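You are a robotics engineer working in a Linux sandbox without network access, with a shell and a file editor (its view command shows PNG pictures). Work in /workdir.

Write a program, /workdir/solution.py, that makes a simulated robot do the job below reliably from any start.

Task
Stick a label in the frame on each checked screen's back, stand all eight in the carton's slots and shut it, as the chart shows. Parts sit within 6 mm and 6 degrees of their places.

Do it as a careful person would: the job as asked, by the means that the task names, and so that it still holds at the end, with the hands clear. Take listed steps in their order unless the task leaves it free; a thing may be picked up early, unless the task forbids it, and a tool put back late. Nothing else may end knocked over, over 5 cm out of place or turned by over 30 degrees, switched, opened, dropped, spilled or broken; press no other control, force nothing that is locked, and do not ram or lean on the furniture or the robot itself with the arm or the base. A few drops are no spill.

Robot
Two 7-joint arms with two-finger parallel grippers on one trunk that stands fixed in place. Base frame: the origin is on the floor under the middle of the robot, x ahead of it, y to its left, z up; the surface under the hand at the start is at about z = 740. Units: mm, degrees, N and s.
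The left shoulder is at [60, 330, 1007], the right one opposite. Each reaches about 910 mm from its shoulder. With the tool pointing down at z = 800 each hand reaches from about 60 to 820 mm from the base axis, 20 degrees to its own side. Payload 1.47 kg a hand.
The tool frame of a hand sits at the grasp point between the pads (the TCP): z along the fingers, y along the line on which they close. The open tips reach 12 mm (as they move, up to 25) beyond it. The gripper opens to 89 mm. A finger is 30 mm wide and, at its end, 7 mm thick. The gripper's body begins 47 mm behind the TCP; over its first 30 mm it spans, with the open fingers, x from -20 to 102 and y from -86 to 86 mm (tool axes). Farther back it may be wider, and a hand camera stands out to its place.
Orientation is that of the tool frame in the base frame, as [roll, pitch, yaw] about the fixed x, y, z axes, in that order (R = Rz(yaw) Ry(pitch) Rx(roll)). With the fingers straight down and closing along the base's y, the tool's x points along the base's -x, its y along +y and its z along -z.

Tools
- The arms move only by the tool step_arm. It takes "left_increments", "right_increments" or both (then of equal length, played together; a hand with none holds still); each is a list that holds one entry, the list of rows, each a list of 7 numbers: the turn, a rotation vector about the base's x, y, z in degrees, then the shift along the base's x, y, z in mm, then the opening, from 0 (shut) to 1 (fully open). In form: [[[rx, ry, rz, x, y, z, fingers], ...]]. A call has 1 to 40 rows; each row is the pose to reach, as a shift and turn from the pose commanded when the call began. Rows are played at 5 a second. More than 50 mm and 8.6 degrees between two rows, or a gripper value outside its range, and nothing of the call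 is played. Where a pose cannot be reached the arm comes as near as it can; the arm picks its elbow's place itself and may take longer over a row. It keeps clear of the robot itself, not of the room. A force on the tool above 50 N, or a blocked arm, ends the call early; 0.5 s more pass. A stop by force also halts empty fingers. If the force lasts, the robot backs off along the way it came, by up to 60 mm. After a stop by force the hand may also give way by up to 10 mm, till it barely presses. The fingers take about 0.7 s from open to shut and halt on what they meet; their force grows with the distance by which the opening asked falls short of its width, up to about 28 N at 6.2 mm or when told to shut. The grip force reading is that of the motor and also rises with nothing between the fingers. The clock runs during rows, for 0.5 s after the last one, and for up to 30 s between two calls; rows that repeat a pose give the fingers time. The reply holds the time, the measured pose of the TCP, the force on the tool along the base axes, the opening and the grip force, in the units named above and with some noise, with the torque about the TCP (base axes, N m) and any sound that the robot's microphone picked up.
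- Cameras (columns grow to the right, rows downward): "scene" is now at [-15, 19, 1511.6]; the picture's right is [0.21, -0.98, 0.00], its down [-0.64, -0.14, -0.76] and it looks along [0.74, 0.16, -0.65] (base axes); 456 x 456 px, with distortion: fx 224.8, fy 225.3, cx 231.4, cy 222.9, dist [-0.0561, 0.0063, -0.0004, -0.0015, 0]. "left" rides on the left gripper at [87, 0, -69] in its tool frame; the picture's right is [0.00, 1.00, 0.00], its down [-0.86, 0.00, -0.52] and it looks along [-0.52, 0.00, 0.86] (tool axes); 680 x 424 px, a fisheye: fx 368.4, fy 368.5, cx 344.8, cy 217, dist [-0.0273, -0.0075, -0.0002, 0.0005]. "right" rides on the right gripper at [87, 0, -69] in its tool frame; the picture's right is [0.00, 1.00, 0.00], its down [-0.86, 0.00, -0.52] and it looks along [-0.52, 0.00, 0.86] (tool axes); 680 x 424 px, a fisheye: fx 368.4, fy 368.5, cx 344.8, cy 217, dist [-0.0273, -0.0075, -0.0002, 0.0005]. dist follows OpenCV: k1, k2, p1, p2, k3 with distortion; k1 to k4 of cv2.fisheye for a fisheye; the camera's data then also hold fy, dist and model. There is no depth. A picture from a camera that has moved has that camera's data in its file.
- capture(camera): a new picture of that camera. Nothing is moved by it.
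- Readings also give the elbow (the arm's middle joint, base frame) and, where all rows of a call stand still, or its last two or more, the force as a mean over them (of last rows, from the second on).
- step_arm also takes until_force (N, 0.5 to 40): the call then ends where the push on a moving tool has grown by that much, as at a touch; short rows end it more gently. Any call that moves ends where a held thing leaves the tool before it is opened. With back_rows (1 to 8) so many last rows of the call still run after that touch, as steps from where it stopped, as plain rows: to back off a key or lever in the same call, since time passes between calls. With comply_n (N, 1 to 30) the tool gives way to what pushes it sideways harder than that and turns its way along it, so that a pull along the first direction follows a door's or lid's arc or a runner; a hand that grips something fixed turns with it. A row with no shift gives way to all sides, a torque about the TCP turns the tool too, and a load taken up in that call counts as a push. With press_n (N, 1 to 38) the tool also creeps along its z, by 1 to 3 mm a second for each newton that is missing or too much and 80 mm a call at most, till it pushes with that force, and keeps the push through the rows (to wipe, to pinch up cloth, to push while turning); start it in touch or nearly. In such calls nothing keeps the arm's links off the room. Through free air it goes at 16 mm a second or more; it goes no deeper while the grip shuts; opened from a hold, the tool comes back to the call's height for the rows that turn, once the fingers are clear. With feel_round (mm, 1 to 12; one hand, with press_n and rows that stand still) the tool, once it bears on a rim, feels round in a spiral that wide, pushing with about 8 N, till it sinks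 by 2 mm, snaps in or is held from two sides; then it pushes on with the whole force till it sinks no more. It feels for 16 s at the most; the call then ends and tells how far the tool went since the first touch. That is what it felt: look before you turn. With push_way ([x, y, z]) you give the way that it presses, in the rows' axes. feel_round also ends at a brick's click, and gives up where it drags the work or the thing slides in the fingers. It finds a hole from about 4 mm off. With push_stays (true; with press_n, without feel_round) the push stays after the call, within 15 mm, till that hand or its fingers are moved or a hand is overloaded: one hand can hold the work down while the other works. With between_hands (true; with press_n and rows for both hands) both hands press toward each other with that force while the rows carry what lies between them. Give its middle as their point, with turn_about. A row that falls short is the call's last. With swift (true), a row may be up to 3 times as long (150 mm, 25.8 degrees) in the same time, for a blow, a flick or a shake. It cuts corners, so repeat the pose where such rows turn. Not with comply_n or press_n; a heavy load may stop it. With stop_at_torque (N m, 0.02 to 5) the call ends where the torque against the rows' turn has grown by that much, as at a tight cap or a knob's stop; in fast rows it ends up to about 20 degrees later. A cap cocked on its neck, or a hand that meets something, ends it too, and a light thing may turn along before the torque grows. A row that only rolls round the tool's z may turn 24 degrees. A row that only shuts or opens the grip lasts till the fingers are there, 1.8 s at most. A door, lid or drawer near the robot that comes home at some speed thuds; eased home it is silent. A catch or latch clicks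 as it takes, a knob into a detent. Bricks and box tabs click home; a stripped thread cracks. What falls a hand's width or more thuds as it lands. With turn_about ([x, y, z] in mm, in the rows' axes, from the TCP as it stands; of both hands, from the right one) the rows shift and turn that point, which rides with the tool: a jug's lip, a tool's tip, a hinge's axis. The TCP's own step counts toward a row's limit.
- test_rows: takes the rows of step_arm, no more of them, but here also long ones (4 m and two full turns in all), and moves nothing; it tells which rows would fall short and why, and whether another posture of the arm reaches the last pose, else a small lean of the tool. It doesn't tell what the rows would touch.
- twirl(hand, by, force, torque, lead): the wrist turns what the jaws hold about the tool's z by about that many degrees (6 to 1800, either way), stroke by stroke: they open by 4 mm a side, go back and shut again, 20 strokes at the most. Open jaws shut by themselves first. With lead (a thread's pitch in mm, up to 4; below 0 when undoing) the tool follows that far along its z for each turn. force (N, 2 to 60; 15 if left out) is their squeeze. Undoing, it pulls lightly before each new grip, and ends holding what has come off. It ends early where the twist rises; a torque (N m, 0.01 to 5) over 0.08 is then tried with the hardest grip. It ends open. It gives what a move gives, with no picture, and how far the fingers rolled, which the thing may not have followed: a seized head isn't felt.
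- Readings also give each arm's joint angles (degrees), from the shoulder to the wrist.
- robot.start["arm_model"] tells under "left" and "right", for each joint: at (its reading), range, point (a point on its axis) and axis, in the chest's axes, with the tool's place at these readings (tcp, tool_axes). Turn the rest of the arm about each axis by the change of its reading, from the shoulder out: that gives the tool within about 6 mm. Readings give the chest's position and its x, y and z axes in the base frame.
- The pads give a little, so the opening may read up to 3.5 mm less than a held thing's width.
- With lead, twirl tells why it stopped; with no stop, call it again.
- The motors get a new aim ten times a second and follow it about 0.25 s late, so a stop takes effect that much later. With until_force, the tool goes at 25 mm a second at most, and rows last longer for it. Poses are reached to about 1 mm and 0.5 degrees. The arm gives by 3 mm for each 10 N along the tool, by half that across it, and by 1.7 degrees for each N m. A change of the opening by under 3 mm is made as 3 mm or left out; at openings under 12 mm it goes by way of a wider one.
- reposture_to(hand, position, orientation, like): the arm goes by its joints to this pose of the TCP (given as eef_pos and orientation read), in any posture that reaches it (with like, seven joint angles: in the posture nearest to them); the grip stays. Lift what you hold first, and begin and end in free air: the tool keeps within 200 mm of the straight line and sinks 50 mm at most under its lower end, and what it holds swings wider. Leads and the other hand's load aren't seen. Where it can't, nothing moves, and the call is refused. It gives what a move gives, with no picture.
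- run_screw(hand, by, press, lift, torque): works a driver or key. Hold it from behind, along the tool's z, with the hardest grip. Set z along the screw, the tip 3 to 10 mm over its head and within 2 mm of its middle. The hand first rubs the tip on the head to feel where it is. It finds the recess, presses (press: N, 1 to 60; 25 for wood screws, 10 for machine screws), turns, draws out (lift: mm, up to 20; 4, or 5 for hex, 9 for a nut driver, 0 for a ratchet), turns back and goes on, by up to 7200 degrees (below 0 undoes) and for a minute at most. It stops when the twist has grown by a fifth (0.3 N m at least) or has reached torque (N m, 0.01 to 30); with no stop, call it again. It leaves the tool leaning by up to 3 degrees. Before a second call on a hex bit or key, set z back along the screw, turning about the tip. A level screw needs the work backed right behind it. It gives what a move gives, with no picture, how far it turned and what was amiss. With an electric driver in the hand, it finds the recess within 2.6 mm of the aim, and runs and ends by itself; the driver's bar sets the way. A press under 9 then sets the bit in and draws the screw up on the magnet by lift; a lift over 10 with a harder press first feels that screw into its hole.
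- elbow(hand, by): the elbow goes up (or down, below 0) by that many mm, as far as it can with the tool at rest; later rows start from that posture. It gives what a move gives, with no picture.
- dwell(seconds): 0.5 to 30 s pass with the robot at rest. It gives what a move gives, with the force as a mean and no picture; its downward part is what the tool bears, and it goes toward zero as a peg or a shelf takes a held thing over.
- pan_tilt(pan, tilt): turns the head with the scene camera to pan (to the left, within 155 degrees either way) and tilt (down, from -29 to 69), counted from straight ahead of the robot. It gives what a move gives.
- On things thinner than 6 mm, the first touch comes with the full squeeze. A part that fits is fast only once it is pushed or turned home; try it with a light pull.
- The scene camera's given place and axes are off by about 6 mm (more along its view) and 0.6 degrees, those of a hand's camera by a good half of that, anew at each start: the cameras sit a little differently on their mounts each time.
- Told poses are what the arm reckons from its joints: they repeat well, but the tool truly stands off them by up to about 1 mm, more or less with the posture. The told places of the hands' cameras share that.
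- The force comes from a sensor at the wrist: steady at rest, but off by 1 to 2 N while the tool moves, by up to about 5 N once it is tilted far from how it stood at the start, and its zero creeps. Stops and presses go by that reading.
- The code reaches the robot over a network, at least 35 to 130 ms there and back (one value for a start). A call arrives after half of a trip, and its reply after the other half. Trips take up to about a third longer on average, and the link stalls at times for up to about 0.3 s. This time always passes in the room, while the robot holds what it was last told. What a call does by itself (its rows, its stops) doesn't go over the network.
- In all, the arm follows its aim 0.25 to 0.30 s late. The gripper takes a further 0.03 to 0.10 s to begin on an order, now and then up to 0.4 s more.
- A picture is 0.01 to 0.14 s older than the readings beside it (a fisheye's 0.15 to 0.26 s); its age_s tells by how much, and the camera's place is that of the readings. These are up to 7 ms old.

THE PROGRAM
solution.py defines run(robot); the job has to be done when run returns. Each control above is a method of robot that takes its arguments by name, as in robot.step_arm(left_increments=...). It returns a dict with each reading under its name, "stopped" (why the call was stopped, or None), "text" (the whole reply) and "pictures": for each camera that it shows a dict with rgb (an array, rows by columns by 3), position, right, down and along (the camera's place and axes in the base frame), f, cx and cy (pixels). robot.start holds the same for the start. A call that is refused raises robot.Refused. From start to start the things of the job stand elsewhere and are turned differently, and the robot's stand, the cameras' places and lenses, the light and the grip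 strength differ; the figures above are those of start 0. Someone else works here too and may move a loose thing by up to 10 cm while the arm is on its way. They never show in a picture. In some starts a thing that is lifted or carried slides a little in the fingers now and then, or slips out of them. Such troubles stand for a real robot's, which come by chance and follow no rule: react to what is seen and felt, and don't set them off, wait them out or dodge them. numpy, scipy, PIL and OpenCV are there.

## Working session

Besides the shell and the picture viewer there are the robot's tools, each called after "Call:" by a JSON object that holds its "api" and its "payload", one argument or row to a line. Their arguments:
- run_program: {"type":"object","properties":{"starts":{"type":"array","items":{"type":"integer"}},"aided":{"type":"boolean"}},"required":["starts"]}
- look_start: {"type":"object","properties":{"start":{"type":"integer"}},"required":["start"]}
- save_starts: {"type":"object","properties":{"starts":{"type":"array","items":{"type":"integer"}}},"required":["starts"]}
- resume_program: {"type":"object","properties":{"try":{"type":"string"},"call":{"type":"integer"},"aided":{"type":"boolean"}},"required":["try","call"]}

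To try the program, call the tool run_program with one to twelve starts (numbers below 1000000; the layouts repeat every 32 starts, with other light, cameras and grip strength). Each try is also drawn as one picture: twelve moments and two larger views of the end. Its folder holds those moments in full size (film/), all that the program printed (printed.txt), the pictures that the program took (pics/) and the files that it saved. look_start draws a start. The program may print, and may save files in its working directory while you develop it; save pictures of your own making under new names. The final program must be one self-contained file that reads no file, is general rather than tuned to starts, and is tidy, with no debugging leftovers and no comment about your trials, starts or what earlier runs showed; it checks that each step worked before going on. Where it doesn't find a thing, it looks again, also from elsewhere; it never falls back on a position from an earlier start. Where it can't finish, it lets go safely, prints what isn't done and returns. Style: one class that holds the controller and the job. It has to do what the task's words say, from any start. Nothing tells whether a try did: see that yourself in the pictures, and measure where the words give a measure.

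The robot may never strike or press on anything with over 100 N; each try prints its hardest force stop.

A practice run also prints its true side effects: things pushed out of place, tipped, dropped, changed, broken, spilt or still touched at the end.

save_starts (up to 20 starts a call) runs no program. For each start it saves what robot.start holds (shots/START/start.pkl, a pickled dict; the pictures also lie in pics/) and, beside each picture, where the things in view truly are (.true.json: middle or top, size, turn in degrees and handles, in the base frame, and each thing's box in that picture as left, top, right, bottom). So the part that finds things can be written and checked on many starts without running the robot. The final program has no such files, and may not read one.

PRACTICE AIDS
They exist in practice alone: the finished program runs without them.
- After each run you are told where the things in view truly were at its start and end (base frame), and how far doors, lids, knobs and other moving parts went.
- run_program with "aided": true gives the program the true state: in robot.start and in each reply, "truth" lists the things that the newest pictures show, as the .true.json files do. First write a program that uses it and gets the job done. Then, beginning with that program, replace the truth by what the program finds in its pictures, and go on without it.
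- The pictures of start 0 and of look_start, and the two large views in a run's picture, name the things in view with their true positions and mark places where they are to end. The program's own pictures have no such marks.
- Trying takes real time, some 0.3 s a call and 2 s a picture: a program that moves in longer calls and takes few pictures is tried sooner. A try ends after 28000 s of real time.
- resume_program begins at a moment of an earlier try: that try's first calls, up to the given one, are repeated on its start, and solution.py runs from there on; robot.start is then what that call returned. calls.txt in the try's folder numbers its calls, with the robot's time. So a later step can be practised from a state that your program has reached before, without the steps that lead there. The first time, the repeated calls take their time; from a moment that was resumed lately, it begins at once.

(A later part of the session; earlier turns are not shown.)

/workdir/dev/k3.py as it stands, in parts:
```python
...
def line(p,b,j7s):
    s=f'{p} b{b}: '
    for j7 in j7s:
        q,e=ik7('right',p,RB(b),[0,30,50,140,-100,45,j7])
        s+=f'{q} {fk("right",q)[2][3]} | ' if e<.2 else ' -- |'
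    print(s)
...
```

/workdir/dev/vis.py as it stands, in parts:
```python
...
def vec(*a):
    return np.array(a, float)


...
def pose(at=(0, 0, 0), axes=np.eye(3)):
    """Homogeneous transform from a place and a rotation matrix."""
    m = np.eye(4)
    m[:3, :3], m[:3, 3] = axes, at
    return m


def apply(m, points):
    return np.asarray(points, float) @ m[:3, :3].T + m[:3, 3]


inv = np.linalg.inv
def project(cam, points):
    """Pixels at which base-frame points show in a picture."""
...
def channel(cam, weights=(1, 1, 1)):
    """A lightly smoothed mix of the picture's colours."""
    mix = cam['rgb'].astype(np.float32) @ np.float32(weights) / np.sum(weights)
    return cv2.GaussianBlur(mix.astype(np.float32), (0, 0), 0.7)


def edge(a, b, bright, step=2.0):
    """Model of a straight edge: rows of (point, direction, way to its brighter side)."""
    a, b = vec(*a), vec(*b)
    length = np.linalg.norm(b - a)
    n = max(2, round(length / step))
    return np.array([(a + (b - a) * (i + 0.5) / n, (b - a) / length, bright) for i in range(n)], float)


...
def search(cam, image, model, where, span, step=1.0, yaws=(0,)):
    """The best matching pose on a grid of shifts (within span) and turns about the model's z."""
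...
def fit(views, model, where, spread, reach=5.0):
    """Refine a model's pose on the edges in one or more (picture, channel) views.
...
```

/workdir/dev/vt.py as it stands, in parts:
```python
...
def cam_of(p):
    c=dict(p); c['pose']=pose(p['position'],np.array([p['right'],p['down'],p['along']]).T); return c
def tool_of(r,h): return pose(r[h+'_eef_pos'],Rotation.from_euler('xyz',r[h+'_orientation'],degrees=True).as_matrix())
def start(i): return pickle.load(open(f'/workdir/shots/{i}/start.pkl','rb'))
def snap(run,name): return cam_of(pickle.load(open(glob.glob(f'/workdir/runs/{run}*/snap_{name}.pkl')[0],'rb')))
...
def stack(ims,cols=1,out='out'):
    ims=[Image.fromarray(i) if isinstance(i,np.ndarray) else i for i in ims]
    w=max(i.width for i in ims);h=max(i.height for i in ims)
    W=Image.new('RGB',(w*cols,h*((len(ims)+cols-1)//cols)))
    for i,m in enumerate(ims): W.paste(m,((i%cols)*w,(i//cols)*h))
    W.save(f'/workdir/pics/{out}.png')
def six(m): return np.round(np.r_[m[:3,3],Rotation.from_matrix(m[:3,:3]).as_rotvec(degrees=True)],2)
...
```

View /workdir/pics/out.png

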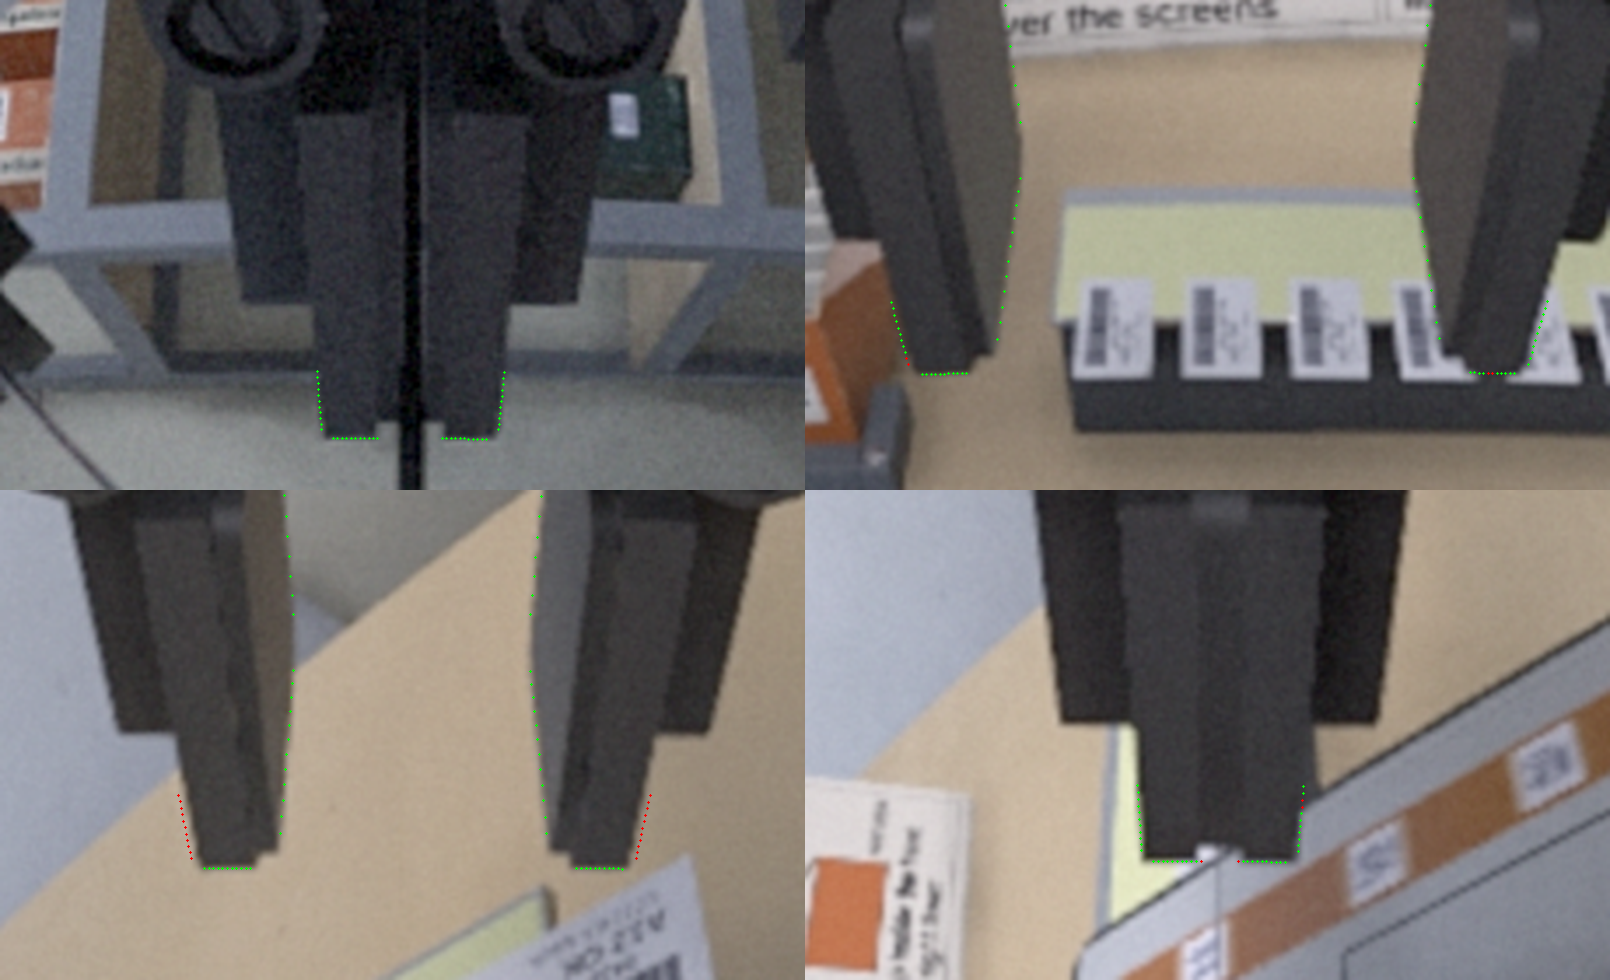

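```bash
cd /workdir; cat >> dev/vt.py <<'E'
def finger_model(w,zt=12,a=15,t=7.5,b=15):
    m=[]
    for s in (1,-1):
        i,o=s*w/2,s*(w/2+t)
        m+=[edge((a,i+s*2.2,zt),(a,o-s*.8,zt),Z,.4),edge((a,o,zt-1),(a,o,zt-10),s*Y,.8),edge((b-3,i,zt),(-b+3,i,zt),-s*Y,2),edge((-b,i,zt-3),(-b,i,zt-30),-s*Y,2.5)]
    return np.concatenate(m)
_off={}
def offset(st,h,zt=12):
    if (st,h) not in _off:
        s=start(st); c=cam_of(s['pictures'][h]); T=tool_of(s,h); im=channel(c)
        m=finger_model(s[h+'_width'],zt); w=search(c,im,m,T,(8,7,10),1); w,ok=fit([(c,im)],m,w,(4,4,4,.4,.4,.4)); _off[st,h]=inv(T)@w
    return _off[st,h]
def fixed(c,T,off):
    c=dict(c); c['pose']=T@inv(off)@inv(T)@c['pose']; return c
def csnap(run,st,h,name):
    c=snap(f'{run}_start{st}',name); return fixed(c,tool_of(c['readings'],h),offset(st,h))
def cstart(st,h):
    s=start(st); return fixed(cam_of(s['pictures'][h]),tool_of(s,h),offset(st,h))
PAD={0:(460,150),1:(360,150),2:(410,50),6:(410,50),10:(410,50),3:(460,100),11:(460,100),4:(410,-50),5:(510,150),7:(410,100),8:(410,0),9:(460,50),15:(460,50),12:(360,100),13:(510,0),14:(410,150)}
def rectangle(a,b,z=0,inward=1,step=2,trim=1.5):
    return np.concatenate([edge((s*a,-b+trim,z),(s*a,b-trim,z),-s*X*inward,step) for s in (1,-1)]+[edge((-a+trim,s*b,z),(a-trim,s*b,z),-s*Y*inward,step) for s in (1,-1)])
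def shifted(m,d):
    m=m.copy(); m[:,0]+=d; return m
def ortho(c,where,ur,vr,s,g=0.7):
    U,W=np.meshgrid(np.arange(ur[0],ur[1],1/s),np.arange(vr[0],vr[1],1/s))
    m=project(c,apply(where,np.stack([U,W,0*U],-1))).astype('float32')
    im=cv2.remap(c['rgb'],m[...,0],m[...,1],cv2.INTER_CUBIC)
    im=Image.fromarray((255*(im/255.)**g).astype('uint8'));d=ImageDraw.Draw(im,'RGBA')
    for a in range(int(np.ceil(ur[0]/10))*10,int(ur[1]),10):
        d.line([((a-ur[0])*s,0),((a-ur[0])*s,im.height)],fill=(0,255,0,50));d.text(((a-ur[0])*s+1,0),str(a),fill=(255,255,0))
    for a in range(int(np.ceil(vr[0]/10))*10,int(vr[1]),10):
        d.line([(0,(a-vr[0])*s),(im.width,(a-vr[0])*s)],fill=(0,255,0,50));d.text((0,(a-vr[0])*s+1),str(a),fill=(255,255,0))
    return im
E
cat > /tmp/c.py <<'E'
import sys; sys.path.insert(0,'/workdir/dev')
from vt import *
LAB=rectangle(20,11)
ROW=np.concatenate([shifted(LAB,(0,32*k-112,0)) for k in range(8)])
A=[]
for st in range(16):
    px,py=PAD[st]; c=cstart(st,'right'); im=channel(c,(0,0,1)); w0=pose((px+77,py-290,815.5))
    w=search(c,im,ROW,w0,(8,8,0)); w,ok=fit([(c,im)],ROW,w,(5,5,5,0,0,2)); A.append(six(inv(w0)@w)); print(st,A[-1],np.nanmean(ok).round(2),offset(st,'right')[:3,3].round(1))
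print(np.mean(A,0),np.std(A,0))
ims=[]
for st in (12,13):
    px,py=PAD[st]
    for i in range(5):
        try: c=csnap('017',st,'right',f'lab{i}')
        except IndexError: continue
        im=channel(c,(0,0,1)); w0=pose((px+77,py-402+32*i,815.5))
        w=search(c,im,LAB,w0,(8,8,0)); w1,ok1=fit([(c,im)],LAB,w,(5,5,0,0,0,5)); w,ok=fit([(c,im)],LAB,w,(5,5,5,0,0,5))
        print(st,i,six(inv(w0)@w1),np.nanmean(ok1).round(2),six(inv(w0)@w),np.nanmean(ok).round(2))
c=csnap('017',13,'left','carton'); px,py=PAD[13]
ims=[ortho(c,pose((px+146,py,z),np.array([X,-Y,-Z]).T),(-85,85),(-105,105),4.5) for z in (790,823)]
stack(ims,2)
E
time python3 /tmp/c.py
```

```text
0 [-4.22 -0.69 -3.24  0.    0.   -0.  ] 0.99 [1.  1.4 0.5]
1 [ 1.66  0.32 -1.74  0.    0.    0.01] 1.0 [-6.2  2.  -3.1]
2 [-0.63  1.27 -1.19  0.    0.    0.07] 1.0 [ 1.  -2.  -5.2]
3 [-1.95 -0.59 -2.06  0.    0.    0.02] 0.99 [-0.1 -3.5  3.3]
4 [ 0.16 -0.14 -1.27  0.    0.    0.1 ] 1.0 [ 2.5 -2.5 -3. ]
5 [-2.56  1.01 -0.83  0.    0.    0.07] 0.83 [ 6.4  0.5 -9.2]
6 [ 0.66 -2.28  0.69  0.    0.    0.05] 1.0 [ 3.7  3.7 -2.3]
7 [ 0.4  -0.68 -1.23  0.    0.   -0.03] 1.0 [ 3.9 -3.5 -5.4]
8 [-1.17 -0.93  0.48  0.    0.    0.01] 0.99 [-1.   1.8  1.1]
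9 [-1.32 -1.41 -0.95  0.    0.    0.07] 1.0 [-2.2  0.1 -1. ]
10 [-1.39 -0.35 -2.42  0.    0.    0.  ] 1.0 [-1.2  0.2  1.8]
11 [-3.    0.77 -2.22  0.    0.    0.02] 0.97 [ 0.4 -3.1 -4.6]
12 [ 0.06 -0.12 -1.94  0.    0.   -0.07] 1.0 [3.8 1.7 0.4]
13 [-2.45 -0.13 -1.23  0.    0.    0.09] 0.97 [-0.7 -1.4 -6.6]
14 [ 1.02 -0.3  -2.18  0.    0.    0.1 ] 1.0 [-6.   1.6  1.5]
15 [ 0.44  1.14 -1.02  0.    0.    0.12] 0.97 [-1.5 -0.1 -4.2]
[-0.893125 -0.194375 -1.396875  0.        0.        0.039375] [1.59018363 0.92279446 0.97604251 0.         0.         0.05104762]
12 0 [-0.46  0.31  0.    0.    0.   -0.11] 0.98 [-0.   -0.19 -0.67  0.    0.   -0.05] 0.98
12 1 [-0.87  0.3   0.    0.    0.   -0.26] 1.0 [-0.34 -0.27 -0.78  0.    0.   -0.29] 1.0
13 0 [0.18 0.15 0.   0.   0.   0.01] 0.98 [ 0.25  0.06 -0.1   0.    0.    0.02] 0.98
13 1 [ 0.09  0.1   0.    0.    0.   -0.18] 1.0 [ 0.2  -0.04 -0.18  0.    0.   -0.18] 1.0
13 2 [ 0.23 -0.37  0.    0.    0.   -0.06] 1.0 [ 0.03 -0.09  0.34  0.    0.   -0.03] 1.0
13 3 [-0.1  -0.35  0.    0.    0.   -0.17] 1.0 [ 0.05 -0.55 -0.26  0.    0.   -0.23] 1.0
13 4 [ 0.    0.03  0.    0.    0.   -0.17] 1.0 [ 0.04 -0.02 -0.06  0.    0.   -0.18] 1.0
real	0m2.310s
user	0m2.281s
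sys	0m0.245s
```

View /workdir/pics/out.png

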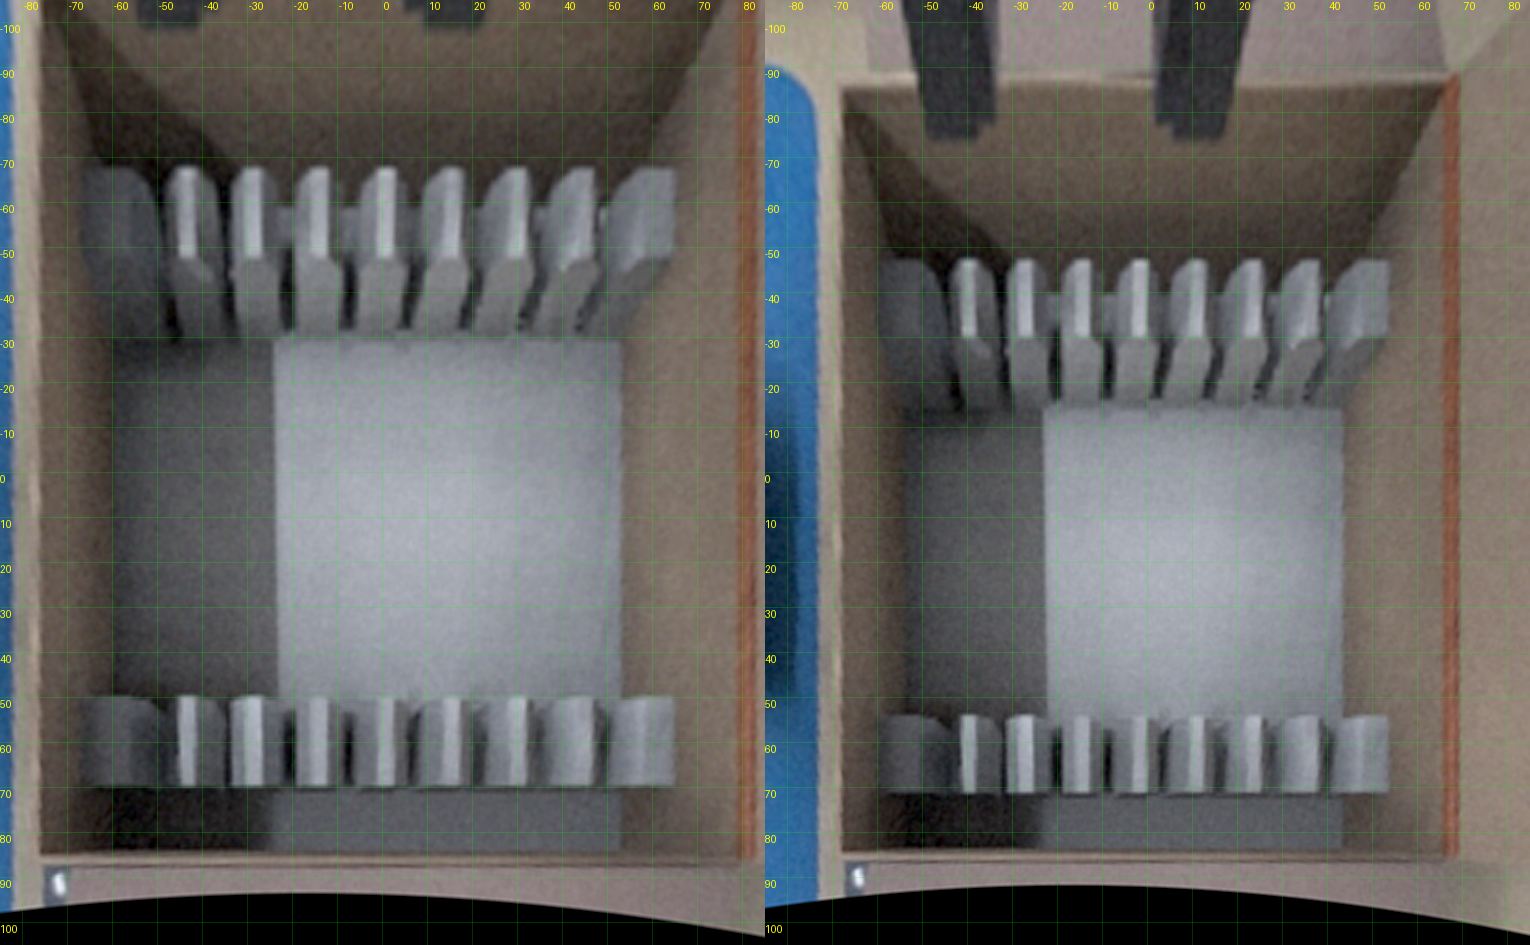

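```bash
cd /workdir; cat > /tmp/c.py <<'E'
import sys; sys.path.insert(0,'/workdir/dev')
from vt import *
st=13; px,py=PAD[st]
F=vec(430,-60,930)
W=pose(F+(0,-10,0),np.array([-X,Y,-Z]).T)
W=pose(F+(0,-10,0),np.array([X,-Y,-Z]).T)
ims=[ortho(csnap('017',st,'right',n),W,(-95,95),(-50,50),4.4) for n in ('frame1','done1')]
W=pose((px-5+30-1.5,py+280,783),np.array([-Y,-Z,X]).T)
ims+=[ortho(csnap('017',st,'left','rack1'),W,(-95,95),(-50,50),4.4)]
ims+=[Image.fromarray((255*(csnap('017',st,'left','held1')['rgb']/255.)**.7).astype('uint8')).rotate(180)]
stack(ims,2)
E
time python3 /tmp/c.py
```

```text
real	0m1.244s
user	0m1.351s
sys	0m0.093s
```

View /workdir/pics/out.png

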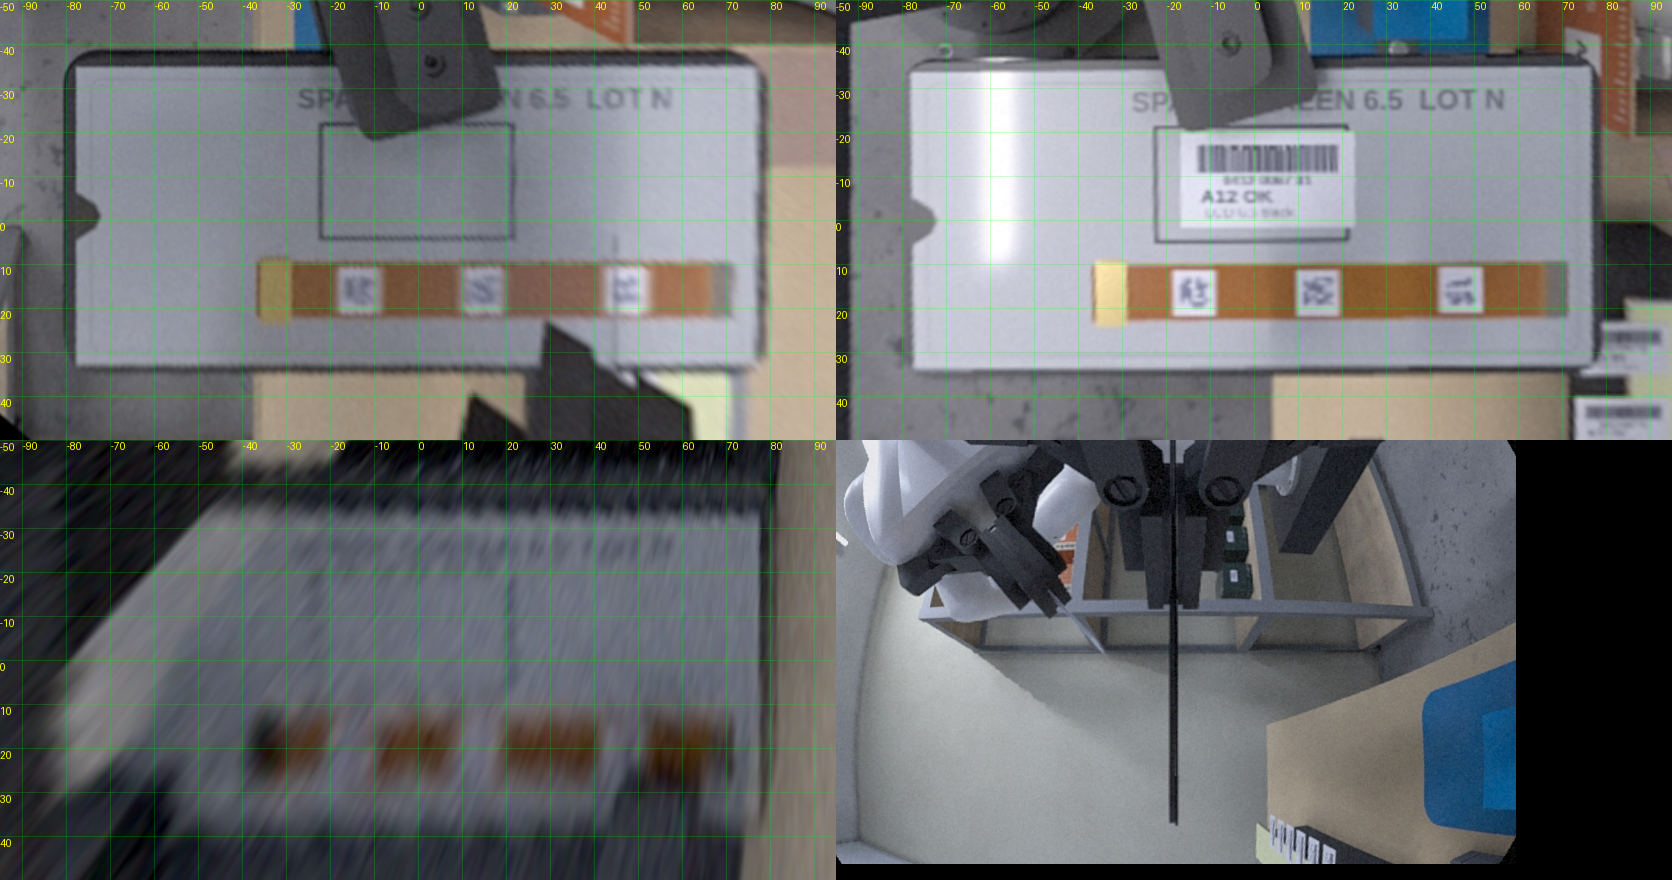

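```bash
cd /workdir; cat > /tmp/c.py <<'E'
import sys; sys.path.insert(0,'/workdir/dev')
from vt import *
ims=[]
for st in (0,4,5,10):
    px,py=PAD[st]; c=cam_of(start(st)['pictures']['scene'])
    ims.append(ortho(c,pose((px,py,740),np.array([-Y,-X,-Z]).T),(-200,200),(-110,110),2))
for st in (1,8):
    px,py=PAD[st]; c=cstart(st,'left')
    ims.append(ortho(c,pose((px,py,740),np.array([-Y,-X,-Z]).T),(-200,200),(-110,110),2))
stack(ims,2)
E
time python3 /tmp/c.py
```

```text
real	0m1.491s
user	0m1.458s
sys	0m0.157s
```

View /workdir/pics/out.png

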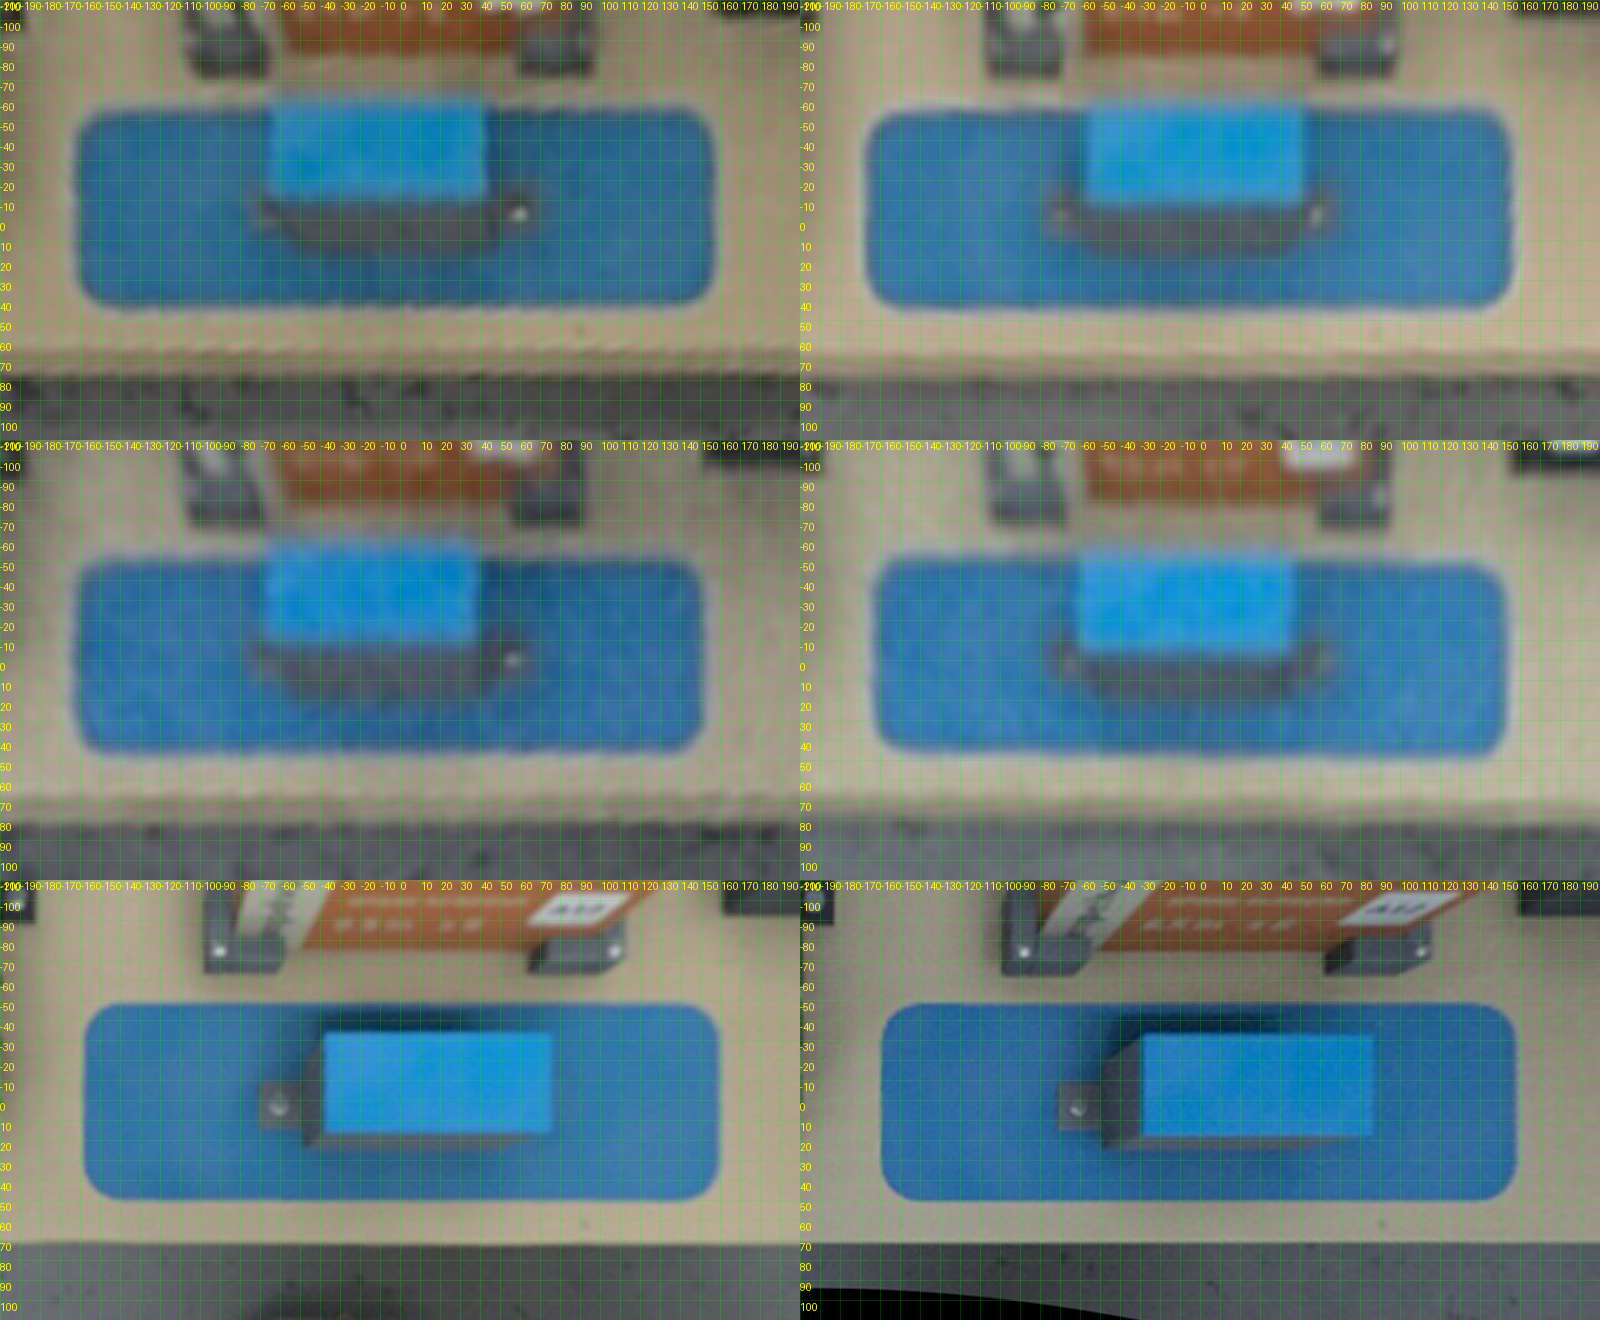

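```bash
cd /workdir; df -h /workdir | tail -1; du -sh runs; ls runs/017_start13/pics | head -5; head -5 runs/017_start13/calls.txt | cut -c1-300; cat > /tmp/c.py <<'E'
import sys; sys.path.insert(0,'/workdir/dev')
from vt import *
px,py=PAD[13]
ims=[ortho(csnap('017',13,'right',f'lab{i}'),pose((px+77,py-402+32*i,815.5),np.array([X,-Y,-Z]).T),(-26,26),(-16,16),12) for i in (0,1)]
stack(ims,2)
E
python3 /tmp/c.py
```

```text
/dev/vda        252G  1.8G   80G   3% /
365M	runs
000_left.json
000_left.png
000_right.json
000_right.png
000_scene.json
1 1.6 s step_arm
2 1.7 s capture
3 1.8 s capture
4 3.0 s step_arm
5 5.3 s reposture_to
```

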